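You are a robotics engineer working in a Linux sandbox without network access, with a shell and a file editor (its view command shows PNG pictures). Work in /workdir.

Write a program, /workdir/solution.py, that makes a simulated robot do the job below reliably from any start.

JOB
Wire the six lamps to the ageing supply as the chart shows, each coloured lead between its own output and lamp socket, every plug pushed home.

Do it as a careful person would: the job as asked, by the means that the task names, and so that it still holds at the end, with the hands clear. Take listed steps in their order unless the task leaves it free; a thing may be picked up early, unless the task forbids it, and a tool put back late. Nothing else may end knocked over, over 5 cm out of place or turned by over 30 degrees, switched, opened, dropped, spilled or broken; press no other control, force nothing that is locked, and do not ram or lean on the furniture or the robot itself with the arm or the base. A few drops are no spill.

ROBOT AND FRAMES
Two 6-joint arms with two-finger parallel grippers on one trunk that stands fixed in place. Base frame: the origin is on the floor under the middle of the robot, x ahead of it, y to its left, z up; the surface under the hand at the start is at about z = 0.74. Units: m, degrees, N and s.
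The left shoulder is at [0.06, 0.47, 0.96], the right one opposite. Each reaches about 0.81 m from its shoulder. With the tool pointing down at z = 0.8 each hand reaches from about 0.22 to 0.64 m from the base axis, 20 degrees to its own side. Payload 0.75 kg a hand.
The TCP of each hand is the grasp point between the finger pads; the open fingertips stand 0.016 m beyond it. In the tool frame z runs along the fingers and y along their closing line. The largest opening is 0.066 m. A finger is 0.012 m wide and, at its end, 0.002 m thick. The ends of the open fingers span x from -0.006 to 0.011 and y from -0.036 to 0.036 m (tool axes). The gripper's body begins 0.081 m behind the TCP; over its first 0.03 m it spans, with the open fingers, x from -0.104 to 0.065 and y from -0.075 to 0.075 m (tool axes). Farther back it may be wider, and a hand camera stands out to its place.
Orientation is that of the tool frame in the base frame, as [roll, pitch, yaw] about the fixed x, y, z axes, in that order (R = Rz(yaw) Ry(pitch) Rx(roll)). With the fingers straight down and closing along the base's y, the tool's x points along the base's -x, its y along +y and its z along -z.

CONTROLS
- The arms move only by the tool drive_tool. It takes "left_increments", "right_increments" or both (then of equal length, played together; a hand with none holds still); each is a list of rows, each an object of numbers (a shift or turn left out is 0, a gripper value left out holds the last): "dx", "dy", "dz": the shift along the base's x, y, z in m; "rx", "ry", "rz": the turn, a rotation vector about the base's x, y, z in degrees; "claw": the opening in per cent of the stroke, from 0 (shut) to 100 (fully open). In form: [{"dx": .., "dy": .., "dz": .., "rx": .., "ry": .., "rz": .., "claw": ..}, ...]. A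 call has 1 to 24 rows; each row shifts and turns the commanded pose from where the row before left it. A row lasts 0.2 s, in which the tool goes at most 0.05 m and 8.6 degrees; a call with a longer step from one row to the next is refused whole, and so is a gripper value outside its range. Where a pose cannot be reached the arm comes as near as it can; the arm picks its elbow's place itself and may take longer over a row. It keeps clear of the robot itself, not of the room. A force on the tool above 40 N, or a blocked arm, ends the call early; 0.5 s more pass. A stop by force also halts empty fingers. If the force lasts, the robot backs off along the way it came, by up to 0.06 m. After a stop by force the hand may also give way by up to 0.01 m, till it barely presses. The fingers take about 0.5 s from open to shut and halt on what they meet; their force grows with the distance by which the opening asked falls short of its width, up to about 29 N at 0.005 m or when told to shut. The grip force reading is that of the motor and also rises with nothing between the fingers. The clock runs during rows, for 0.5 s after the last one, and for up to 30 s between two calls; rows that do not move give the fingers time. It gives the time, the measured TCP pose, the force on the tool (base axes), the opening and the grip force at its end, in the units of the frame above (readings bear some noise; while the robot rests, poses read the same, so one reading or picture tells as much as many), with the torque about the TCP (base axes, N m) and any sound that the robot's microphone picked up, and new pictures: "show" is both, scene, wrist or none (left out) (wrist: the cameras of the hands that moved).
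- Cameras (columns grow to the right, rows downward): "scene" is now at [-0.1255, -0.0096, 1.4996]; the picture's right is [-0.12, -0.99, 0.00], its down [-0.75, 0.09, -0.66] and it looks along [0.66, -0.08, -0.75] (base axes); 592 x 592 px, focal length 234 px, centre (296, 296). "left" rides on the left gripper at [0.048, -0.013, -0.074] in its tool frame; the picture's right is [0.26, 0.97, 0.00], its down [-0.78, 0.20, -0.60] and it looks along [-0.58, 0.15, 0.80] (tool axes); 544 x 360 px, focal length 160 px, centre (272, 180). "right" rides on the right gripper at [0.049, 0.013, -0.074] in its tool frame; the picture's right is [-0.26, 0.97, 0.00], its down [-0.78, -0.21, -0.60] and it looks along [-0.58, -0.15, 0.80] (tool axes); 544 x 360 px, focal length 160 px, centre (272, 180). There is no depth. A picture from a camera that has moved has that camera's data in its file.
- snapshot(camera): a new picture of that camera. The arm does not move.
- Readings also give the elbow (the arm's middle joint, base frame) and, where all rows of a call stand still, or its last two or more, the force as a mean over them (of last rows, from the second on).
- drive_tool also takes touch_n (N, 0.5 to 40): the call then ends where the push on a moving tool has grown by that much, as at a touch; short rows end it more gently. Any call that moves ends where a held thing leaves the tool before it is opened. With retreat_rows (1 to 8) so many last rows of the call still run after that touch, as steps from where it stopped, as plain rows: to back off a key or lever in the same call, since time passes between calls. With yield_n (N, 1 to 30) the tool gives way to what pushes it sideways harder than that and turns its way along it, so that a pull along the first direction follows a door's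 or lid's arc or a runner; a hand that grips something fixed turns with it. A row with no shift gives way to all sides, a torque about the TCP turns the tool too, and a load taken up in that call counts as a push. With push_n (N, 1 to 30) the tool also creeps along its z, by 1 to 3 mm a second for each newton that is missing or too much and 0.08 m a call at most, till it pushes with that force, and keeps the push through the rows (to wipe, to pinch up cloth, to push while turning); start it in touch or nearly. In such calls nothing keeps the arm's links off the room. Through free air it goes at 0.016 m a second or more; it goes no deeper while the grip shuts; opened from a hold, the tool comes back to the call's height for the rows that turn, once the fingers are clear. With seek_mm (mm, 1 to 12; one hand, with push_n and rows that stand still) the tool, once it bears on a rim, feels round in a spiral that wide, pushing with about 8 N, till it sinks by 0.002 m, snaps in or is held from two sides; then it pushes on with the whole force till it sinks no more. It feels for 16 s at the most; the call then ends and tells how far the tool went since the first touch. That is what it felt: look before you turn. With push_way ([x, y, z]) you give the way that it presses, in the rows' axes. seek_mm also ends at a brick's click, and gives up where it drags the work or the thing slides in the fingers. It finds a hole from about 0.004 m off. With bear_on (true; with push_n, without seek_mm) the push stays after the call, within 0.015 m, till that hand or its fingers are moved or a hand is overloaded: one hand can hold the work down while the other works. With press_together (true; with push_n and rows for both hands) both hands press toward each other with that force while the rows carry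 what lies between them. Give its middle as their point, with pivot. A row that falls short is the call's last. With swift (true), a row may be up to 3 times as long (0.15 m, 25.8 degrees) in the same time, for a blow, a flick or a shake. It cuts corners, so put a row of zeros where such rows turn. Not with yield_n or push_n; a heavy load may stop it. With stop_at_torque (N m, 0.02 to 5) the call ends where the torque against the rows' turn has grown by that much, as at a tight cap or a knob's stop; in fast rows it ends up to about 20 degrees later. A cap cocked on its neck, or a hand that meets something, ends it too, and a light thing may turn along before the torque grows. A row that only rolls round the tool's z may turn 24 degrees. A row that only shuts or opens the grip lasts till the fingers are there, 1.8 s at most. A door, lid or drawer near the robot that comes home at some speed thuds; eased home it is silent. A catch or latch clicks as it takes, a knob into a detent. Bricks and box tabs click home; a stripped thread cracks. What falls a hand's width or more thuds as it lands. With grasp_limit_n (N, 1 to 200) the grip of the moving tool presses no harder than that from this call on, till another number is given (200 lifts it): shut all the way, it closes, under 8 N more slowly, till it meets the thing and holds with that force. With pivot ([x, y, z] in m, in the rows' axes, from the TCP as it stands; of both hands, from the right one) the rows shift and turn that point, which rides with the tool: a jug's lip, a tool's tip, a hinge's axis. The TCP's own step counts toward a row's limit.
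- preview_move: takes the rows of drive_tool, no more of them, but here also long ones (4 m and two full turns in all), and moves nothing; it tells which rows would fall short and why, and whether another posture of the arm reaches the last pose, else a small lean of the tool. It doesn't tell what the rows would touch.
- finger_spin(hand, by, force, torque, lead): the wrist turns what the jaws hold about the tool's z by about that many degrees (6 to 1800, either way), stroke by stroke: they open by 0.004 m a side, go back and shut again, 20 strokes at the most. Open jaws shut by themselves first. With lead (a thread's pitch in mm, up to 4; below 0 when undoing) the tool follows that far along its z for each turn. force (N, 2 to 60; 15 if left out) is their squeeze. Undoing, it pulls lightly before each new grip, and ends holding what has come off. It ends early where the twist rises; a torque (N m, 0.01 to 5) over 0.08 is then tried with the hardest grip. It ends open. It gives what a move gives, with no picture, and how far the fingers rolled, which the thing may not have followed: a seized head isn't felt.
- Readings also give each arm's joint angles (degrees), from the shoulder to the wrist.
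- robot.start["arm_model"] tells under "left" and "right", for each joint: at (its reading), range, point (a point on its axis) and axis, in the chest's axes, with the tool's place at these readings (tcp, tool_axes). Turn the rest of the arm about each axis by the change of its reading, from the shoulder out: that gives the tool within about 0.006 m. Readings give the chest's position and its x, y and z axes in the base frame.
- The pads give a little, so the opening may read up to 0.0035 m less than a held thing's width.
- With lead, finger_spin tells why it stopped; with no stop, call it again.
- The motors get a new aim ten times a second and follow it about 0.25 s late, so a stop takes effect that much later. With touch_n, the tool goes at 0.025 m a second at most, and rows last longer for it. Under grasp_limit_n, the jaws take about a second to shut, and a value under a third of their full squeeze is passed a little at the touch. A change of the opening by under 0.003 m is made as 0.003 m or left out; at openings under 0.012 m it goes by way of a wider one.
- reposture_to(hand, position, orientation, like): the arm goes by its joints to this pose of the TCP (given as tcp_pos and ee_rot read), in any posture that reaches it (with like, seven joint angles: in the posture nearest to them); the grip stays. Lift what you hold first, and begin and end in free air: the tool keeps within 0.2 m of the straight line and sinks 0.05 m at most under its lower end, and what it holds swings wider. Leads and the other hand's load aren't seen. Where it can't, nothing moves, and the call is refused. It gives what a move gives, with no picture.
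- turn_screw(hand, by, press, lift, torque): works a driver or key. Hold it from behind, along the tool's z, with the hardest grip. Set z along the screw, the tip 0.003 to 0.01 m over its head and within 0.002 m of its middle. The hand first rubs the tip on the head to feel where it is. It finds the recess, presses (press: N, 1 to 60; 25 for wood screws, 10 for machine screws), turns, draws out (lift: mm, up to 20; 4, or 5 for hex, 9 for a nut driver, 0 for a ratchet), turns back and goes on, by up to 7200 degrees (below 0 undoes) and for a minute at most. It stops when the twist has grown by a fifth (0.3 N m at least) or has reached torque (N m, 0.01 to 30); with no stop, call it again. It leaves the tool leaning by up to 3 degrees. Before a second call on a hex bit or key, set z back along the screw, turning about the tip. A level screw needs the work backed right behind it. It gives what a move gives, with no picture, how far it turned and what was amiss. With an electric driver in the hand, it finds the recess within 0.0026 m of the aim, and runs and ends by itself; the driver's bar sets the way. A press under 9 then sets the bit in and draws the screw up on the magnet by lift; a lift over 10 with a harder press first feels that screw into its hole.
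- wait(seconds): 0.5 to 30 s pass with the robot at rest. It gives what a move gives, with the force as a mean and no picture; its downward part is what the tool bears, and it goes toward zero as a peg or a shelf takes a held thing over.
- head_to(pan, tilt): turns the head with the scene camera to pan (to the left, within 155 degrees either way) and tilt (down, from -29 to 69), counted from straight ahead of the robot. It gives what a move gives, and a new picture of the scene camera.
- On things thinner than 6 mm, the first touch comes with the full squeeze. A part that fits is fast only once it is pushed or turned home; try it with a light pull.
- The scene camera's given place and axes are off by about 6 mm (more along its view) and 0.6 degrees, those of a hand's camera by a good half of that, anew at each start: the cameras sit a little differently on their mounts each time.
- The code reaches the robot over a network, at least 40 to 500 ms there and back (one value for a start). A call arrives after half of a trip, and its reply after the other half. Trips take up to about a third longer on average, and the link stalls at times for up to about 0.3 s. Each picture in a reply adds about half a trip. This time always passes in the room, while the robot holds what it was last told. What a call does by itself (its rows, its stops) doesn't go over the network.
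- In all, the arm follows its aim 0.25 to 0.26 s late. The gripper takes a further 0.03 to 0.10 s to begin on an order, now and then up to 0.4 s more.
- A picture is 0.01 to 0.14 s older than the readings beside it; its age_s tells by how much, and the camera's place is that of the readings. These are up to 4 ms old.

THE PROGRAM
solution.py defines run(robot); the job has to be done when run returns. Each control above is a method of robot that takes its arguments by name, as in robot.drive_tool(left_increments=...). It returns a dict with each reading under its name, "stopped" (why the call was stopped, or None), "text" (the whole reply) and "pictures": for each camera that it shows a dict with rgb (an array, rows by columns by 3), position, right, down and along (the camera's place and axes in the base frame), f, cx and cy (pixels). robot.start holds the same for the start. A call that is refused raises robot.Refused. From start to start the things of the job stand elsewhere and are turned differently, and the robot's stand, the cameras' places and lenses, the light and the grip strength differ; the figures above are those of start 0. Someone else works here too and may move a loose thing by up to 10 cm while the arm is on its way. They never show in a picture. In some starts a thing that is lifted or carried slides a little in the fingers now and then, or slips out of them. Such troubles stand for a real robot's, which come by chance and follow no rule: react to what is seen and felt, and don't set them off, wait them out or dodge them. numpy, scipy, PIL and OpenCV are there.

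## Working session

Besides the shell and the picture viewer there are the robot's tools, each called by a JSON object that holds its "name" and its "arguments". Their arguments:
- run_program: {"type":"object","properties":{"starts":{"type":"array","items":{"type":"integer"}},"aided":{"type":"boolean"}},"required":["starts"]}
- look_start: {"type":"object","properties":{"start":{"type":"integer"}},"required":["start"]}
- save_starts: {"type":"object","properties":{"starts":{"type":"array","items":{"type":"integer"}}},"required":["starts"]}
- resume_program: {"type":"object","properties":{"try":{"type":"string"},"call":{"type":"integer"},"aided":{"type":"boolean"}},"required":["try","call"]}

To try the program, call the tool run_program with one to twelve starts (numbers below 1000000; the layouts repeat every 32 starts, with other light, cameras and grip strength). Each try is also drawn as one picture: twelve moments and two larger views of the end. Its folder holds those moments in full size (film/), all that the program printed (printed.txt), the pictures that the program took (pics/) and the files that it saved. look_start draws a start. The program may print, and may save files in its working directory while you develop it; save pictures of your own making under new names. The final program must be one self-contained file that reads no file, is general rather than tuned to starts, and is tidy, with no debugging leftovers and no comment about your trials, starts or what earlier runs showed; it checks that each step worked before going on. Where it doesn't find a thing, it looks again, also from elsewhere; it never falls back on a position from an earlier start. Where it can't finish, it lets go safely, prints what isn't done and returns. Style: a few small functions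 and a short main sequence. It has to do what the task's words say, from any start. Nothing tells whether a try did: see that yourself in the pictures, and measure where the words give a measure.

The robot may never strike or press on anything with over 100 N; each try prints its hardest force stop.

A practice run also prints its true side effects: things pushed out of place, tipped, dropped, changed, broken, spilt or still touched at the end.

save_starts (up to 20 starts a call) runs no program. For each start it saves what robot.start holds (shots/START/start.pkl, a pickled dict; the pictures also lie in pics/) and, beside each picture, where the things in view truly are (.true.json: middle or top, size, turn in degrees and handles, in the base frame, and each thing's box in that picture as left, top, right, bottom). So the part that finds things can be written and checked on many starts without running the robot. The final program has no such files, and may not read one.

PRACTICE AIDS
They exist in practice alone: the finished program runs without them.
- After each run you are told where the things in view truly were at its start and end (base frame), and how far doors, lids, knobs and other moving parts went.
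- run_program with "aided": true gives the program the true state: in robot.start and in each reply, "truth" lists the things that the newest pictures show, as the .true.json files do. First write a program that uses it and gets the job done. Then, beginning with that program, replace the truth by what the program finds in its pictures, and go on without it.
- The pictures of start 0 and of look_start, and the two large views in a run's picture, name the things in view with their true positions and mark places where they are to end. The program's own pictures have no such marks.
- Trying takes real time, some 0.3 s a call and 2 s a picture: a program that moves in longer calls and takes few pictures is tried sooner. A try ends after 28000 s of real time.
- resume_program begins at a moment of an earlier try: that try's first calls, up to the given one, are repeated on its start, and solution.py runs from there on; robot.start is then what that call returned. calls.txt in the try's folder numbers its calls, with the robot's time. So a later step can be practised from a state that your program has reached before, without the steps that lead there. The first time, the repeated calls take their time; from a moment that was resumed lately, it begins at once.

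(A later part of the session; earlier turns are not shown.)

```bash
cd /workdir && cat src/25_plug.py src/30_arm.py src/40_cell.py
```

```text
# ---------------------------------------------------------------- plugs

HUES = {"red": 0, "orange": 23.5, "yellow": 48, "green": 136, "blue": -147, "white": None}
PIN = 10 * MM
LYING_Z = 6.5 * MM
PLUG_WIDTHS = (10 * MM, 18.5 * MM)  # openings that can mean a held plug
PLUG_PARTS = [  # body and cone; the pin starts at the origin and runs along x
    MM * np.array([(x, u * a, v * b) for x, half, cut in ((0, 4.65, 1.2), (-1.75, 6.4, 2), (-25.4, 6.4, 2), (-27.2, 4.65, 1.2))
                   for u in (1, -1) for v in (1, -1) for a, b in ((half, half - cut), (half - cut, half))]),
    MM * np.array([(x, r * np.cos(a), r * np.sin(a)) for x, r in ((-27.2, 4.9), (-37.1, 3))
                   for a in (np.arange(8) + 0.5) * np.pi / 4])]
PLUG_PROBES = np.array(  # along the plug, across the line of sight (mm), weight
    [(x, y, 1 / 9) for x in (-5, -13, -21) for y in (-3.5, 0, 3.5)] + [(x, 0, 0.1) for x in (-32, -41, -48)] +
    [(x, y, -1 / 10) for x in (-5, -13, -21) for y in (-12, 12)] + [(-43, y, -0.15) for y in (-8, 8)] +
    [(x, y, -0.15) for x, y in ((11, -4), (11, 4), (16, 0), (21, 0))])


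@functools.lru_cache(maxsize=32)
def colourness(view, colour, strict=False):
    """How strongly each pixel has a lead's colour: about 1 on a plug and 0 on the bench."""
    x, y = np.meshgrid(np.arange(-0.26, 0, 0.005), np.arange(-0.55, 0.55, 0.005))
    bench = sample(view.rgb, view.project(np.stack([x, y, 0 * x], -1))).reshape(-1, 3)
    bench = bench[bench.min(1) > 60]
    rgb = view.rgb / (np.median(bench, 0) if len(bench) > 20 else 130)
    red, green, blue = np.moveaxis(rgb, -1, 0)
    chroma = red - (green + blue) / 2 + 0.866j * (green - blue)
    if HUES[colour] is None:
        amount = (rgb.mean(-1) - 1.05) / 0.6 - np.abs(chroma)
    else:
        chroma = chroma * np.exp(-1j * np.radians(HUES[colour])) / (0.7 if colour == "green" else 1)
        width = np.radians(13 if 0 <= HUES[colour] < 60 else 30)
        amount = chroma.real * (np.exp(-(np.angle(chroma) / width) ** 4) if strict else 1)
    return (np.clip(amount, 0, 1) if strict else amount).astype(np.float32)


def lying(x, y, heading):
    return frame((x, y, LYING_Z)) @ turned("z", heading)


def heading_of(plug):
    return np.degrees(np.arctan2(plug[1, 0], plug[0, 0]))


def pitch_of(plug):
    return -np.degrees(np.arcsin(plug[2, 0]))


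def middle_of(plug):
    return apply(plug, (-13 * MM, 0, 0))


def search_plugs(view, colour, count=4):
    """Likely poses of plugs that lie on the bench, each with a score, the best first."""
    amount = colourness(view, colour, strict=True) * (1 - view.hidden)
    x, y = np.meshgrid(np.arange(-0.31, -0.004, 2 * MM), np.arange(-0.62, 0.62, 2 * MM))
    places = np.stack([x, y, 0 * x + LYING_Z], -1)
    thick = cv2.blur(sample(amount, view.project(places)), (5, 5))
    places = places[thick > max(0.3, np.sort(thick.ravel())[-3000])]
    if not len(places):
        return []
    scores, headings = [], np.arange(-180, 180, 7.5)
    for heading in headings:
        axis = turned("z", heading)[:3, 0]
        across = unit(np.cross(places - view.pose[:3, 3], axis))
        probes = places[:, None] + MM * ((PLUG_PROBES[:, :1] + 13) * axis + PLUG_PROBES[:, 1:2] * across[:, None])
        scores.append(sample(amount, view.project(probes)) @ PLUG_PROBES[:, 2])
    best, headings = np.max(scores, 0), headings[np.argmax(scores, 0)]
    found = []
    while len(found) < count and best.max() > 0.3:
        k = best.argmax()
        plug = lying(*places[k, :2], headings[k]) @ frame((13 * MM, 0, 0))
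        found.append((best[k], plug))
        along, beside, _ = apply(np.linalg.inv(plug), places).T
        best[(np.abs(along + 20 * MM) < 30 * MM) & (np.abs(beside) < 11 * MM)] = 0
    return found


def plug_outline(view, plug):
    """Points on a plug's outline, in its own frame, and the inward normals in the picture."""
    corners = [view.project(apply(plug, part)).astype(np.float32) for part in PLUG_PARTS]
    hulls = [cv2.convexHull(pixels, returnPoints=False)[:, 0] for pixels in corners]
    points, normals = [np.zeros((0, 3))], [np.zeros((0, 2))]
    for k, (part, pixels, hull) in enumerate(zip(PLUG_PARTS, corners, hulls)):
        other = corners[1 - k][hulls[1 - k]]
        for a, b in zip(hull, np.roll(hull, -1)):
            edge = pixels[b] - pixels[a]
            normal = unit(edge[::-1] * [1, -1])
            count = min(round(np.linalg.norm(edge) / 1.5), 40)
            for t in (np.arange(count) + 0.5) / max(count, 1):
                if cv2.pointPolygonTest(other, (pixels[a] + t * edge).tolist(), True) < -1.5:
                    points.append([part[a] + t * (part[b] - part[a])])
                    normals.append([normal * np.sign(normal @ (pixels.mean(0) - pixels[a]))])
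    return np.vstack(points), np.vstack(normals)


def fit_plug(view, colour, plug, covariance, reaches=(4, 3, 2, 1.5)):
    """Refine a plug's pose on its outline; the covariance is in the plug's own axes.

    Returns the pose and the share of the visible outline that was found."""
    amount, start = 100 * colourness(view, colour), plug
    kind = "change" if colour == "white" and plug[2, 3] > 0.02 else "rise"
    glow = 0.5 if colour == "white" else 0.25  # pixels by which blur widens a bright thing
    for reach in reaches:
        points, normals = plug_outline(view, plug)
        pixels = view.project(apply(plug, points))
        shows = view.clear(pixels - 2 * normals) & view.clear(pixels) if len(points) else np.zeros(0, bool)
        if shows.sum() < 15:
            return plug, 0.0
        found, rises = find_edges(amount, pixels, normals, reach, kind)
        seen = shows & (rises > 8)

        def misses(step):
            return ((view.project(apply(plug @ nudged(np.eye(4), step), points)) - found) * normals).sum(1) - glow

        step, _ = robust_step(misses(np.zeros(6))[seen], slopes(misses, 6)[seen],
                              gap(np.eye(4), np.linalg.inv(start) @ plug), covariance, reach / 2.5)
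        plug = plug @ nudged(np.eye(4), step)
    share = (seen & (np.abs(misses(np.zeros(6))) < 0.8)).sum() / shows.sum()
    note("fit", dict(colour=colour, pose=view.pose, plug=plug, start=start, share=share, ))  #DEV
    return plug, share

# ---------------------------------------------------------------- fingers

FINGER_EDGES = MM * np.array([[(6.8, 0.2, 17.2), (-1.7, 0.0, 16.9)], [(-1.7, 0.0, 16.9), (-13.1, 3.3, -14.1)],
                              [(7.8, 2.1, 17.5), (14.0, 16.0, -13.7)]])
FINGER_HULLS = [MM * np.array(hull) for hull in (
    [(6.8, 0, 17.2), (-1.7, 0, 17), (7.8, 2.1, 17.5), (-28, 6.8, -34.5), (-29, 8, -58), (14, 5, -14),
     (12.5, 16, -14), (20, 6.5, -44), (15, 30, -37.5)],
    [(12.5, 6.5, -19), (15.5, 5, -24), (22, 6, -36.5), (11, 18, -18), (14, 20, -24), (21, 24, -36), (25, 31, -44)],
    [(24, 10, -42), (24, 28.5, -50), (19, 22.5, -83.5), (24.5, 20.5, -70.5), (-14.5, 7, -70), (-21, 8, -56.5)])]


def on_finger(points, side, opening):
    return points * [1, side, 1] + [0, side * opening / 2, 0]


def finger_mask(view, mount, opening, sides=(1, -1)):
    mask = np.zeros(view.rgb.shape[:2], np.uint8)
    for side, hull in itertools.product(sides, FINGER_HULLS):
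        pixels = view.project(on_finger(hull, side, opening), mount) - 0.5
        cv2.fillConvexPoly(mask, cv2.convexHull(np.round(pixels * 8).astype(np.int32)), 1, shift=3)
    return mask.astype(np.float32)


def fit_mount(view, opening):
    """Shift view.pose, the camera's pose on the tool, till the fingertips lie where they show."""
    rows = []
    for side, (edge, count) in itertools.product((1, -1), zip(FINGER_EDGES, (4, 10, 10))):
        a, b = on_finger(edge, side, opening)
        for t in np.linspace(0.25, 0.75 if count < 10 else 1, count):
            point = a + t * (b - a)
            rows.append((point, unit(b - a), unit(point - on_finger(np.array([4, 2, 0]) * MM, side, opening))))
    points, *outward = np.moveaxis(np.array(rows), 1, 0)
    grey = view.rgb.max(-1)
    soft = np.minimum(cv2.GaussianBlur(grey, (0, 0), 1), 110)
    pixels, normals = edge_normals(view, points, outward)
    span = np.arange(-14, 14.1) * MM
    shifts = np.stack(np.meshgrid(span, span, span[::2]), -1).reshape(-1, 3) @ view.pose[:3, :3].T
    moved = view.project(points - shifts[:, None])
    contrast = sample(soft, moved + 1.5 * normals) - sample(soft, moved - 1.5 * normals)
    view.pose = shifted(view.pose, *shifts[contrast.sum(1).argmax()])
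    for reach in (3, 2, 1.5):
        pixels, normals = edge_normals(view, points, outward)
        found, rises = find_edges(grey, pixels, normals, reach)

        def misses(step):
            return ((view.project(points - step) - found) * normals).sum(1)[rises > 8]

        step, _ = robust_step(misses(np.zeros(3)), slopes(misses, 3), np.zeros(3), np.eye(3) * 1e-4, reach / 3)
        view.pose = shifted(view.pose, *step)
    return (np.abs(misses(step * 0)) < 0.8).sum() > 0.7 * len(points)


# ---------------------------------------------------------------- room to move

def skeleton(sections):
    """Points along the edges of a solid given by its sections (z, x0, x1, y0, y1) in mm."""
    corners = np.array([[(x0, y0, z), (x1, y0, z), (x1, y1, z), (x0, y1, z)] for z, x0, x1, y0, y1 in sections])
    t = np.linspace(0, 1, 6)[:, None, None, None]
    along = corners[:-1] * t + corners[1:] * (1 - t)
    around = corners * t + np.roll(corners, 1, 1) * (1 - t)
    return MM * np.vstack([along.reshape(-1, 3), around.reshape(-1, 3)])


FINGER = skeleton([(17.3, -2, 7.8, 0, 2), (-14, -15, 14, 3, 16), (-44, -29, 25, 6, 31), (-81, -21, 25, 7, 25)])
HAND = np.vstack([skeleton([(z, *spans) for z in heights]) for heights, spans in (
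    ((-81, -111), (-30, 30, -75, 75)), ((-81, -125), (-104, -30, -22, 22)),
    ((-70, -105), (35, 65, -30, 30)), ((-111, -230), (-35, 35, -45, 45)))])
FIXTURES = MM * np.array(  # supply, racks, lamps and what stands behind them
    [[(0, -165, 0), (200, 165, 107)], [(0, -461, 0), (200, 461, 90)], [(9, 180, 0), (200, 461, 136)],
     [(9, -461, 0), (200, -180, 136)], [(110, -900, 0), (400, 900, 400)]])
DECK_EDGE = (0.193, 0.826)  # x and z, in the base frame, that keep the hand off the robot's own deck


def fingers_at(opening):
    return np.vstack([on_finger(FINGER, side, opening) for side in (1, -1)])


def clearance(tool, opening, plugged=()):
    """The gripper's distance from the fixtures and the plugged plugs, and its body's from the bench."""
    plugs = [[(-0.045, SOCKET_Y[name] - 0.007, 0.032), (0, SOCKET_Y[name] + 0.007, 0.047)] for name in plugged]
    boxes = np.concatenate([FIXTURES, np.reshape(plugs, (-1, 2, 3))])
    points = apply(tool, np.vstack([HAND, fingers_at(opening)]))
    outside = np.maximum(np.maximum(boxes[:, :1] - points, points - boxes[:, 1:]), 0)
    return min(np.linalg.norm(outside, axis=-1).min(), points[:len(HAND), 2].min() - 0.012)


# ---------------------------------------------------------------- arms

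JOINTS = [0, 1, 3, 4, 5, 6]
ROW_KEYS = ("dx", "dy", "dz", "rx", "ry", "rz")
FULL_OPENING = 66 * MM
STIFFNESS = np.array([60, 290, 250, 35, 110, 30])  # N m per radian
FRICTION = np.radians([0.11, 0.62, 0.34, 0.26, 0.28, 0.25])  # by how much a joint trails its aim


def rows_for(step, stride=0.045):
    step = np.r_[step[:3], np.degrees(step[3:])]
    count = int(max(np.linalg.norm(step[:3]) / stride, np.linalg.norm(step[3:]) / 8)) + 1
    return [dict(zip(ROW_KEYS, (step / count).tolist()))] * count


class Arm:
    """One arm: its kinematics, a running calibration against the station, and its moves.

    The calibration is a Kalman filter over the joints' zero errors (6), the base's pose (6),
    the camera's turn on its mount (3) and a local rest error (6) that fades as the hand travels.
    """
    REST_ERROR = spread(0.7, 0.15)

    def __init__(self, robot, name, reply):
        self.robot, self.name = robot, name
        self.side = 1 if name == "left" else -1
        model, chest = robot.start["arm_model"][name], np.array(robot.start["chest position"])
        self.zero = np.radians(np.array(model["at"])[JOINTS])
        self.limits = np.radians(np.array(model["range"])[JOINTS]).T
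        self.pivots = np.array(model["point"])[JOINTS] + chest
        self.axes = unit(np.array(model["axis"])[JOINTS])
        self.tcp = frame(model["tcp"] + chest, Rotation.from_matrix(np.array(model["tool_axes"]).T).as_matrix())
        self.base = frame((0, 0, -BENCH_Z))
        self.errors = np.zeros(21)
        self.doubt = np.diag(np.r_[np.radians([1, 1, 1, 2.5, 2.5, 2.5]) ** 2, np.diag(spread(
            (15, 15, 3), (0.2, 0.2, 0.7))), np.radians([0.35] * 3) ** 2, np.diag(self.REST_ERROR)])
        self.lag, self.heard = np.zeros(6), ""
        self.read(reply)
        self.mount = np.linalg.inv(self.chain(self.q)[0]) @ View(robot.start["pictures"][name]).stated
        self.fixed_at = self.pose

    def chain(self, q):
        """The tool's pose in the base frame at these joint angles, and its Jacobian."""
        pose, pivots, axes = np.eye(4), [], []
        for pivot, axis, angle in zip(self.pivots, self.axes, q - self.zero):
            pivots.append(apply(pose, pivot))
            axes.append(pose[:3, :3] @ axis)
            turn = rotation(axis * angle)
            pose = pose @ frame(pivot - turn @ pivot, turn)
        pose = pose @ self.tcp
        return pose, np.c_[np.cross(axes, pose[:3, 3] - np.array(pivots)), axes].T

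    def solve(self, goal, q):
        """Joint angles near q that put the chain at goal, and by how much they miss."""
        for _ in range(40):
            pose, jacobian = self.chain(q)
            miss = gap(pose, goal)
            if np.abs(miss).max() < 1e-5:
                break
            step = np.linalg.solve(jacobian.T @ jacobian + 1e-5 * np.eye(6), jacobian.T @ miss)
            q = np.clip(q + step * min(1, 0.4 / np.abs(step).max()), *self.limits)
        return q, np.abs(miss).max()

    def true_pose(self, q, errors=None):
        errors = self.errors if errors is None else errors
        return nudged(nudged(self.base, errors[6:12]) @ self.chain(q + errors[:6])[0], errors[15:])

    def joints_for(self, goal, near):
        base = nudged(self.base, self.errors[6:12])
        q, miss = self.solve(np.linalg.inv(base) @ nudged(goal, -self.errors[15:]), near + self.errors[:6])
        return q - self.errors[:6], miss

    def reach(self, goal):
        """Joint angles that put the tool at goal with some range to spare, or None."""
        local = np.linalg.inv(nudged(self.base, self.errors[6:12])) @ goal
        wrist = apply(local, (0, 0, -0.2)) - self.pivots[1]
        if not 0.2 < np.linalg.norm(wrist) < 0.585:
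            return None
        waist = -self.side * np.arctan2(wrist[1], wrist[0])
        roll = np.angle(np.exp(1j * (waist + self.side * np.arctan2(-local[0, 1], local[1, 1]))))
        q, miss = self.joints_for(goal, np.array([waist, 0.1, 1.5, 0, 1.4, roll]))
        spare = min((q - self.limits[0]).min(), (self.limits[1] - q).min())
        if miss > 1e-4 or spare < 0.1 or q[4] < 0.3 or abs(q[3]) > 1.6:
            return None
        hand = np.vstack([apply(pose, np.vstack([HAND, fingers_at(OPENING)])) for pose in (local, self.chain(q)[0])])
        return q if (hand[:, ::2] > DECK_EDGE).any(1).all() else None

    @property
    def pose(self):
        return self.true_pose(self.q)

    @property
    def shoulder(self):
        return apply(self.base, self.pivots[1])

    def camera(self, errors=None):
        errors = self.errors if errors is None else errors
        return self.true_pose(self.q, errors) @ self.mount @ frame(turn=rotation(errors[12:15]))

    def read(self, reply):
        self.heard += reply.get("heard") or ""
        turn = Rotation.from_euler("xyz", reply[self.name + "_ee_rot"], degrees=True).as_matrix()
        q = np.radians(np.array(reply[self.name + "_joint angles"])[JOINTS])
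        pose, jacobian = self.chain(q)
        weights = np.array([1e4] * 3 + [1e3] * 3)
        a = jacobian * weights[:, None]
        miss = gap(pose, frame(reply[self.name + "_tcp_pos"], turn)) * weights
        self.q = q + np.linalg.solve(a.T @ a + 1e6 * np.eye(6), a.T @ miss)
        self.opening = reply[self.name + "_grip_width"]
        self.force = np.array(reply[self.name + "_contact_force"])

    def drive(self, rows):
        reply = self.robot.drive_tool(**{self.name + "_increments": rows})
        self.read(reply)
        if reply["stopped"]:
            self.lag = np.zeros(6)
            raise Trouble(reply["stopped"])

    def path(self, start, goal, stride=0.03):
        """Joint angles from start to goal; the hand goes straight and turns as the joints would."""
        a, b = self.true_pose(start)[:3, 3], self.true_pose(goal)[:3, 3]
        count = int(max(np.linalg.norm(b - a) / stride, np.degrees(np.abs(goal - start).max()) / 7)) + 1
        qs = []
        for t in np.arange(1, count) / count:
            q = start + t * (goal - start)
            straight, miss = self.joints_for(frame(a + t * (b - a), self.true_pose(q)[:3, :3]), q)
            qs.append(straight if miss < 1e-3 else q)
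        return qs + [goal]

    def follow(self, qs):
        """Drive through joint angles, leading each joint by the lag that its friction causes."""
        start, lag, rows = self.q, self.lag, []
        aim = self.chain(start + lag)[0]
        for before, q in zip(qs, qs[1:]):
            lag = np.where(np.abs(q - before) > 1e-4, np.sign(q - before) * FRICTION, lag)
            step = gap(aim, self.chain(q + lag)[0])
            aim = nudged(aim, step)
            rows += rows_for(step)
        for k in range(0, len(rows), 24):
            self.drive(rows[k:k + 24])
        note("follow", (self.name, start, self.lag, qs[-1], lag, self.q, len(rows)))  #DEV
        stuck = (np.abs(self.q - start) < np.radians(0.06)) & (np.abs(qs[-1] - start) < np.radians(1.5))
        self.lag = np.clip(np.where(stuck, lag + qs[-1] - self.q, lag), -FRICTION, FRICTION)

    def move(self, *goals, stride=0.03):
        """Go straight through nearby poses."""
        qs = [self.q]
        for goal in goals:
            qs += self.path(qs[-1], self.joints_for(goal, qs[-1])[0], stride)
        self.follow(qs)

    def travel(self, goal, plugged=()):
        """Go to a pose, giving the fixtures as wide a berth as it takes."""
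        end = self.reach(goal)
        if end is None:
            raise Trouble(f"the {self.name} arm does not reach there")
        need = min(0.012, 0.7 * min(clearance(pose, self.opening, plugged) for pose in (self.pose, goal)))
        for back in (0, 0.03, 0.06, 0.1, 0.14):
            stops = [self.joints_for(shifted(self.true_pose(q), -back, 0, 0.6 * back), q)[0] for q in (self.q, end)]
            qs = [self.q]
            for stop in (stops if back else []) + [end]:
                qs += self.path(qs[-1], stop)
            if min(clearance(self.true_pose(q), self.opening, plugged) for q in qs) >= need:
                return self.follow(qs)
        raise Trouble(f"there is no free way for the {self.name} arm")

    def steer(self, lag, stride=0.015):
        """Set by how much the joints' aim lies ahead of where they stand."""
        aim = self.q + lag
        self.drive(rows_for(gap(self.chain(self.q + self.lag)[0], self.chain(aim)[0]), stride))
        self.lag = aim - self.q

    def nudge(self, step, force=0.0, point=np.zeros(3)):
        """Shift the aim by a small step, and on till the soft joints push a tool point along x with more force."""
        lever = np.cross(self.pose[:3, :3] @ point, [1, 0, 0])
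        load = np.kron(np.eye(2), self.base[:3, :3].T) @ np.r_[1, 0, 0, lever] * force
        change = self.joints_for(shifted(self.pose, *step), self.q)[0] - self.q
        self.steer(self.lag + change + self.chain(self.q)[1].T @ load / STIFFNESS, 0.005 if force else 0.015)

    def slacken(self):
        """Stop pressing, but do not pull."""
        self.steer(np.clip(self.lag, -0.7 * FRICTION, 0.7 * FRICTION))

    def creep(self, goal, axis, count, point=np.zeros(3)):
        """Bring a tool point to goal in even steps along an axis, halving the sideways error at each."""
        for left in range(count, 0, -1):
            self.nudge((goal - apply(self.pose, point)) * np.where(np.arange(3) == axis, 1 / left, 0.55))
            say('creep', (apply(self.pose, point) - goal) * 1000)  #DEV
        return goal - apply(self.pose, point)

    def grip(self, opening):
        self.drive([{"claw": 100 * opening / FULL_OPENING}, {}])

    def look(self):
        view = View(self.robot.snapshot(camera=self.name)["pictures"][self.name], self.camera())
        view.hidden = finger_mask(view, np.linalg.inv(self.pose) @ view.pose, self.opening)
        return view

    def calibrate(self, view):
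        """Correct the calibration by the station's front in this picture; tells if it was seen."""
        travel = gap(self.fixed_at, self.pose)
        keep = np.exp(-np.linalg.norm(travel[:3]) / 0.15 - np.linalg.norm(travel[3:]) / 0.7)
        fade = np.r_[np.ones(15), np.full(6, keep)]
        self.errors, self.doubt = self.errors * fade, self.doubt * np.outer(fade, fade)
        self.doubt[15:, 15:] += (1 - keep ** 2) * self.REST_ERROR + spread(0.1, 0.02)
        self.fixed_at = self.pose
        view.pose = expected = self.camera()
        slope = slopes(lambda step: gap(expected, self.camera(self.errors + step)), 21)
        doubt = slope @ self.doubt @ slope.T
        lost = np.trace(doubt[:3, :3]) > (7 * MM) ** 2
        if lost:
            match_rings(view, doubt)
        left, shows, found = fit_front(view, doubt, expected, (5, 4, 3, 2, 1.5) if lost else (4, 3, 2, 1.5))
        good = found.sum() >= max(150 if lost else 25, 0.45 * shows.sum())
        note("calibrate", self, view, expected, shows, found, good)  #DEV
        if good:
            gain = self.doubt @ slope.T @ np.linalg.inv(doubt)
            self.errors = self.errors + gain @ gap(expected, view.pose)
            self.doubt = self.doubt - gain @ (doubt - left) @ gain.T
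        view.pose = self.camera()
        return good


# ---------------------------------------------------------------- the work cell

class Cell:
    """The robot, its calibrated arms and what has been plugged so far."""

    def __init__(self, robot):
        self.robot, self.plugged = robot, {}
        self.goes, self.failures = dict.fromkeys(HUES, 0), dict.fromkeys(HUES, 0)
        self.arms = [Arm(robot, name, robot.start) for name in ("left", "right")]
        self.scene, self.dice = None, np.random.default_rng(0)

    def anchor(self, colour):
        """The socket that holds an end of this lead, or None."""
        return next((socket for socket in self.plugged if self.plugged[socket] == colour), None)

    def nearest(self, y):
        """The arms, the one whose shoulder is nearer to this y first."""
        return sorted(self.arms, key=lambda arm: abs(arm.shoulder[1] - y))

    def park(self, *arms):
        for arm in arms or self.arms:
            home = arm.base @ tool_pose((0.36, arm.side * 0.5, BENCH_Z + 0.26))
            if np.linalg.norm(gap(arm.pose, home)[:3]) > 0.04:
                arm.travel(home, self.plugged)

    def go(self, arm, goal):
        self.park(*[other for other in self.arms if other is not arm])
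        arm.travel(goal, self.plugged)

    def fits(self, arm, tool, opening=OPENING, margin=7 * MM, but=None):
        plugged = [name for name in self.plugged if name != but]
        return clearance(tool, opening, plugged) > margin and arm.reach(tool) is not None

    def near(self, arm, place, heading=0.0, tilt=25.0):
        """A tool pose to look from, drawn towards the arm's shoulder till it is within reach."""
        for draw, less, lean in itertools.product(np.arange(0, 0.5, 0.03), (0, 10, 20), (0, -15)):
            way = unit((arm.shoulder - place) * [0.3, 1, 0])
            tool = tool_pose(place + draw * way, heading, tilt - less, arm.side * lean)
            if self.fits(arm, tool, FULL_OPENING, 0.012):
                return tool
        raise Trouble(f"the {arm.name} arm cannot look there")

    def survey(self):
        self.park()
        return View(self.robot.snapshot(camera="scene")["pictures"]["scene"], self.scene)

    def look(self, arm):
        """A hand camera's picture that also serves to correct the arm's calibration."""
        view = arm.look()
        arm.calibrate(view)
        return view


def find_station(cell):
    for arm in cell.arms:
        arm.move(tool_pose((0.36, arm.side * 0.5, 0.26)))
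    for pan, tilt in ((0, 50), (0, 42), (12, 50), (-12, 50)):
        view = View(cell.robot.head_to(pan=pan, tilt=tilt)["pictures"]["scene"])
        station = locate_station(view)
        if station is not None:
            cell.scene = view.pose
            say("station", station[:3, 3] * 1000); note("station", station)  #DEV
            for arm in cell.arms:
                arm.base = np.linalg.inv(station)
                arm.fixed_at = arm.pose
            return
    raise Trouble("the supply and the lamp racks were not found")


def calibrate_arm(cell, arm):
    """Show the hand camera its own fingers and the station's front from several sides."""
    mounted, fixes = False, 0
    for x, y, z, heading, tilt in 2 * [(-0.12, 0.15, 0.18, -10, 45), (-0.09, 0.03, 0.13, -20, 40),
                                       (-0.09, 0.32, 0.15, -20, 30), (-0.07, 0.2, 0.11, 15, 30)]:
        cell.go(arm, cell.near(arm, (x, arm.side * y, z), arm.side * heading, tilt))
        if not mounted:
            view = arm.look()
            view.pose = arm.mount
            mounted = fit_mount(view, arm.opening)
            arm.mount = view.pose if mounted else arm.mount
            say("mount", mounted)  #DEV
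        fixes += mounted and arm.calibrate(arm.look())
        if fixes == 4:
            return
    raise Trouble(f"the {arm.name} hand camera could not be calibrated")
```

```bash
cd /workdir && cat src/50_see.py src/60_grip.py
```

```text
# ---------------------------------------------------------------- seeing plugs

PINCH = frame((-12.4 * MM, 0, 0))  # the point on a plug where the fingers take it
SIGHT_LINE = PINCH @ turned("y", 35)  # its x runs along the hand camera's view of a held plug
ON_BENCH = spread((5, 5, 1), (10, 5, 10))
IN_HAND = spread((1, 0.5, 1), (2, 5, 1.5), SIGHT_LINE)
SLIPPED = spread((2, 0.5, 2), (2, 5, 1.5), SIGHT_LINE)
IN_SOCKET = spread((4, 0.3, 0.3), (12, 1, 1))


def seat_of(socket, roll=0.0):
    return frame((0, SOCKET_Y[socket], SOCKET_Z)) @ turned("x", roll)


def hide_plugged(cell, view):
    for socket in cell.plugged:
        corners = view.project(apply(seat_of(socket), np.vstack(PLUG_PARTS) * [1.2, 1.3, 1.3]))
        cv2.fillConvexPoly(view.hidden, cv2.convexHull(corners.astype(np.int32)), 1)
    return view


def distance(plug, other):
    return np.linalg.norm(middle_of(plug) - middle_of(other))


def fit_loose(view, colour, guess):
    """Fit a plug near a guess: lying flat or, twisted by its cable, on an edge or on its nose."""
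    best = fit_plug(view, colour, guess, ON_BENCH)
    for pitch, roll in itertools.product((0, 14, 30), (0, 30, -30)):
        if best[1] < 0.8:
            start = lying(*middle_of(guess)[:2], heading_of(guess)) @ frame((13 * MM, 0, 0.7 * MM))
            start = start @ turned("y", pitch) @ turned("x", roll)
            towards = view.pose[:3, 3] - middle_of(start)
            start = shifted(start, *(towards / towards[2] * [1, 1, 0] * (middle_of(start)[2] - LYING_Z)))
            plug, share = fit_plug(view, colour, start, ON_BENCH, (7, 5, 3, 2, 1.5))
            best = max(best, (plug, share - pitch / 300), key=lambda fit: fit[1])
    return best


def loose_plugs(view, colour, guesses=()):
    """The plugs that a hand camera's picture confirms, each with the share of its outline seen."""
    starts = [*guesses, *(plug for _, plug in search_plugs(view, colour, 2))]
    starts += [plug @ frame((-27 * MM, 0, 0)) @ turned("z", 180) for plug in starts]
    found = []
    for plug, share in sorted((fit_loose(view, colour, start) for start in starts), key=lambda fit: -fit[1]):
        expected = any(distance(plug, guess) < 12 * MM for guess in guesses)
        if share > (0.58 if expected else 0.72) and -15 < pitch_of(plug) < 45 \
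                and all(distance(plug, other) > 11 * MM for _, other in found):
            found.append((share, plug))
    return found


def sight_plug(view, colour, guess):
    """The plug nearest to the guess in a hand camera's picture, if it lies open."""
    found = loose_plugs(view, colour, [guess])
    say("sight", *[f"{s:.2f}{pm(p)}" for s, p in found])  #DEV
    if not found:
        raise Trouble(f"no {colour} plug lies there")
    plug = min(found, key=lambda f: distance(f[1], guess) - 0.05 * f[0])[1]
    if covered(view, colour, plug):
        raise Trouble(f"a cable lies over the {colour} plug")
    return plug


def sweep(cell, colour):
    """Look for a lead's loose plugs with the hand cameras, all along the bench."""
    for y, arm in itertools.product((0.1, 0.3, 0.48), cell.arms):
        cell.go(arm, cell.near(arm, (-0.22, arm.side * y, 0.13), tilt=0))
        arm.grip(FULL_OPENING)
        found = loose_plugs(hide_plugged(cell, cell.look(arm)), colour)
        say("sweep", arm.name, y, *[pm(p) for _, p in found])  #DEV
        if found:
            return found
    raise Trouble(f"no loose {colour} plug was found")


def find_plugs(cell, colour, scene):
    """The loose plugs of a lead in the scene picture, each with its score."""
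    return [find for find in search_plugs(scene, colour, 1 if cell.anchor(colour) else 2) if find[0] > 0.6]


def outermost(scene, colour):
    """The x of the part of a lead that lies nearest to the bench's front edge."""
    x, y = np.meshgrid(np.arange(-0.29, 0, 2 * MM), np.arange(-0.62, 0.62, 2 * MM))
    amount = sample(colourness(scene, colour, strict=True), scene.project(np.stack([x, y, 0 * x + CABLE_Z], -1)))
    return x[0, np.argmax(np.cumsum((amount * (amount > 0.25)).sum(0)) > 8)]


def clutter(view):
    """How strongly each pixel has the colour of any lead."""
    return np.max([colourness(view, colour, strict=True) for colour in HUES], 0) * (1 - view.hidden)


def crowding(view, places):
    """How densely leads lie around each place."""
    around = MM * np.array([(x, y, 0) for x in range(-24, 25, 4) for y in range(-24, 25, 4)])
    return sample(clutter(view), view.project(places[:, None] + around)).mean(1)


def covered(view, colour, plug):
    """Whether another lead lies over a plug, where the fingers would carry it along."""
    corners = view.project(apply(plug, PLUG_PARTS[0] * [0.65, 0.8, 0.8]))
    inside = cv2.fillConvexPoly(np.zeros_like(view.hidden), cv2.convexHull(corners.astype(np.int32)), 1)
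    others = np.max([colourness(view, other, strict=True) for other in HUES if other != colour], 0)
    say("cover", round(((others > 0.5) * inside * (1 - view.hidden)).sum() / max(inside.sum(), 1), 2))  #DEV
    return ((others > 0.5) * inside * (1 - view.hidden)).sum() > 0.08 * inside.sum()


def cable_beside(view, plug):
    """Whether a cable lies where the fingers would come down."""
    spots = MM * np.array([[(x, side * y, 0) for x in range(-20, -4, 2)] for side in (1, -1) for y in range(9, 16)])
    spots = apply(lying(*plug[:2, 3], heading_of(plug)), spots) * [1, 1, 0] + [0, 0, CABLE_Z]
    corners = view.project(apply(plug, PLUG_PARTS[0] * [1, 1.2, 1.2]))
    amount = cv2.fillConvexPoly(clutter(view), cv2.convexHull(corners.astype(np.int32)), 0)
    return (sample(amount, view.project(spots)) > 0.5).sum() > 5


def sight_held(cell, arm, colour, held):
    """The held plug's pose on the tool; it may have turned or slid since it was last seen.

    A plug that is held over its corners counts as square to the fingers, as its pin is round."""
    if not PLUG_WIDTHS[0] < arm.opening < PLUG_WIDTHS[1]:
        raise Trouble(f"the {colour} plug has slipped out")
    view = cell.look(arm)
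    view.hidden = finger_mask(view, np.linalg.inv(arm.pose) @ view.pose, arm.opening, (-arm.side,))
    corner = np.interp(arm.opening / MM, (12, 14.5, 16, 16.9), (0, 13, 26, 45))

    def best(moves, covariance):
        options = []
        for (x, z, pitch), roll in itertools.product(moves, {corner, -corner} if corner > 4 else {0}):
            start = held @ PINCH @ frame((x * MM, 0, z * MM)) @ turned("y", pitch) @ np.linalg.inv(PINCH)
            plug, share = fit_plug(view, colour, arm.pose @ start @ turned("x", roll), covariance)
            options.append((share - np.hypot(x, z) / 100 - abs(pitch) / 300, plug @ turned("x", -roll)))
        return max(options, key=lambda option: option[0])

    share, plug = best([(0, 0, 0), (0, 0, -10)], IN_HAND)
    if share < 0.6:
        other = best(itertools.product((0, -5, 5), (0, -3, 3), (0, -15, 15, -30)), SLIPPED)
        share, plug = other if other[0] > share + 0.05 else (share, plug)
    say("held", pm(np.linalg.inv(HELD) @ np.linalg.inv(arm.pose) @ plug), round(share, 2), "at", pm(plug))  #DEV
    note("held", dict(colour=colour, plug=plug, tool=arm.pose, before=held, share=share, opening=arm.opening))  #DEV
    return np.linalg.inv(arm.pose) @ plug, share > 0.45


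def seated_depth(view, colour, socket):
    """How far a plug's front stands off the panel, or None if it is not in the socket."""
    plug, share = max((fit_plug(view, colour, shifted(seat_of(socket, roll), x * MM), IN_SOCKET)
                       for x in (0, -4, -8) for roll in (0, -22, 22, 45)), key=lambda fit: fit[1])
    say("seated", socket, pm(np.linalg.inv(seat_of(socket)) @ plug), round(share, 2))  #DEV
    return -plug[0, 3] if share > 0.5 and plug[0, 3] > -0.012 else None


# ---------------------------------------------------------------- choosing grips

TILT = 27


def grip_pose(thing, style, floor):
    """The tool astride the thing's origin, with its fingertips at the floor's height."""
    swivel, tilt, lean = style
    tool = tool_pose(thing[:3, 3], heading_of(thing) + swivel, tilt, lean)
    lowest = apply(tool, fingers_at(14 * MM))[:, 2].min()
    return tool @ frame((0, 0, (floor - lowest) / tool[2, 2]))


def plug_grip(plug, style, high=False):
    """A grip on a plug; a high one keeps the fingertips above the cables."""
    swivel, tilt, lean = style
    tilt += np.clip(pitch_of(plug) - 4, 0, 18) * np.cos(np.radians(swivel))
    floor = max(middle_of(plug)[2] - 6.5 * MM, 5.5 * MM if high else 1.5 * MM)
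    return grip_pose(plug @ PINCH, (swivel, tilt, lean), floor)


def awkwardness(style):
    swivel, tilt, lean = style
    return abs((swivel + 90) % 180 - 90) / 12 + abs(tilt - TILT) / 16 + (lean / 12) ** 2 + (swivel > 90) / 2


STYLES = sorted(itertools.product((0, 15, -15, 30, -30, 180, 165, 195, 150, 210), (TILT, 34, 21, 10, 0, -12),
                                  (0, 10, -10, 20, -20)), key=awkwardness)
DIRECT_STYLES = [style for style in STYLES if style[0] < 90 and style[1] > 20]
HELD = np.linalg.inv(plug_grip(lying(0, 0, 0), STYLES[0])) @ lying(0, 0, 0)
SEAT_TURNS = sorted(itertools.product((0, 10, -10, 20, -20, 30, -30), (0, 3, -3, 6, -6)),
                    key=lambda turn: abs(turn[0]) + 5 * abs(turn[1]))


def can_grip(cell, arm, tool):
    return all(cell.fits(arm, shifted(tool, z=z)) for z in (0, 0.05))


def choose_seat(cell, arm, socket, held, turns=SEAT_TURNS):
    """The plug's seat, rolled and a little pitched so that the hand fits there, or None."""
    for roll, pitch in turns:
        seat = seat_of(socket, roll) @ turned("y", pitch)
        tool = seat @ np.linalg.inv(held)
        if cell.fits(arm, tool, margin=2 * MM, but=socket) and arm.reach(shifted(tool, -0.05)) is not None:
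            return seat
    return None


def direct_grips(cell, plug, socket, styles=DIRECT_STYLES):
    """For each arm that can take the plug straight to the socket: cost, arm and style."""
    for arm in cell.arms:
        seats = {}
        for tilt in {style[1] for style in styles}:
            held = np.linalg.inv(plug_grip(lying(0, 0, 0), (0, tilt, 0))) @ lying(0, 0, 0)
            seats[tilt] = choose_seat(cell, arm, socket, held, [turn for turn in SEAT_TURNS if not turn[1]])
        for style in styles:
            if seats[style[1]] is not None and can_grip(cell, arm, plug_grip(plug, style)):
                stretch = max(abs(arm.shoulder[1] - SOCKET_Y[socket]) - 0.47, 0)
                yield awkwardness(style) + 3 * abs(seats[style[1]][2, 1]) + 20 * stretch, arm, style
                break


def choose_grip(cell, plug, socket):
    """The cheapest grip as cost, arm, style and whether it serves for plugging in.

    There is none for a plug that lies beneath a plugged one."""
    ends = apply(plug, [(0, 0, 0), (-0.03, 0, 0)])
    if any(x > -0.055 and abs(y - SOCKET_Y[name]) < 0.022 for x, y, _ in ends for name in cell.plugged):
        return None
    options = [(*option, True) for option in direct_grips(cell, plug, socket)]
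    for arm in cell.arms if not options or min(option[0] for option in options) > 4 else ():
        style = next((style for style in STYLES if can_grip(cell, arm, plug_grip(plug, style))), None)
        if style is not None:
            options.append((4 + awkwardness(style), arm, style, False))
    return min(options, key=lambda option: option[0], default=None)
```

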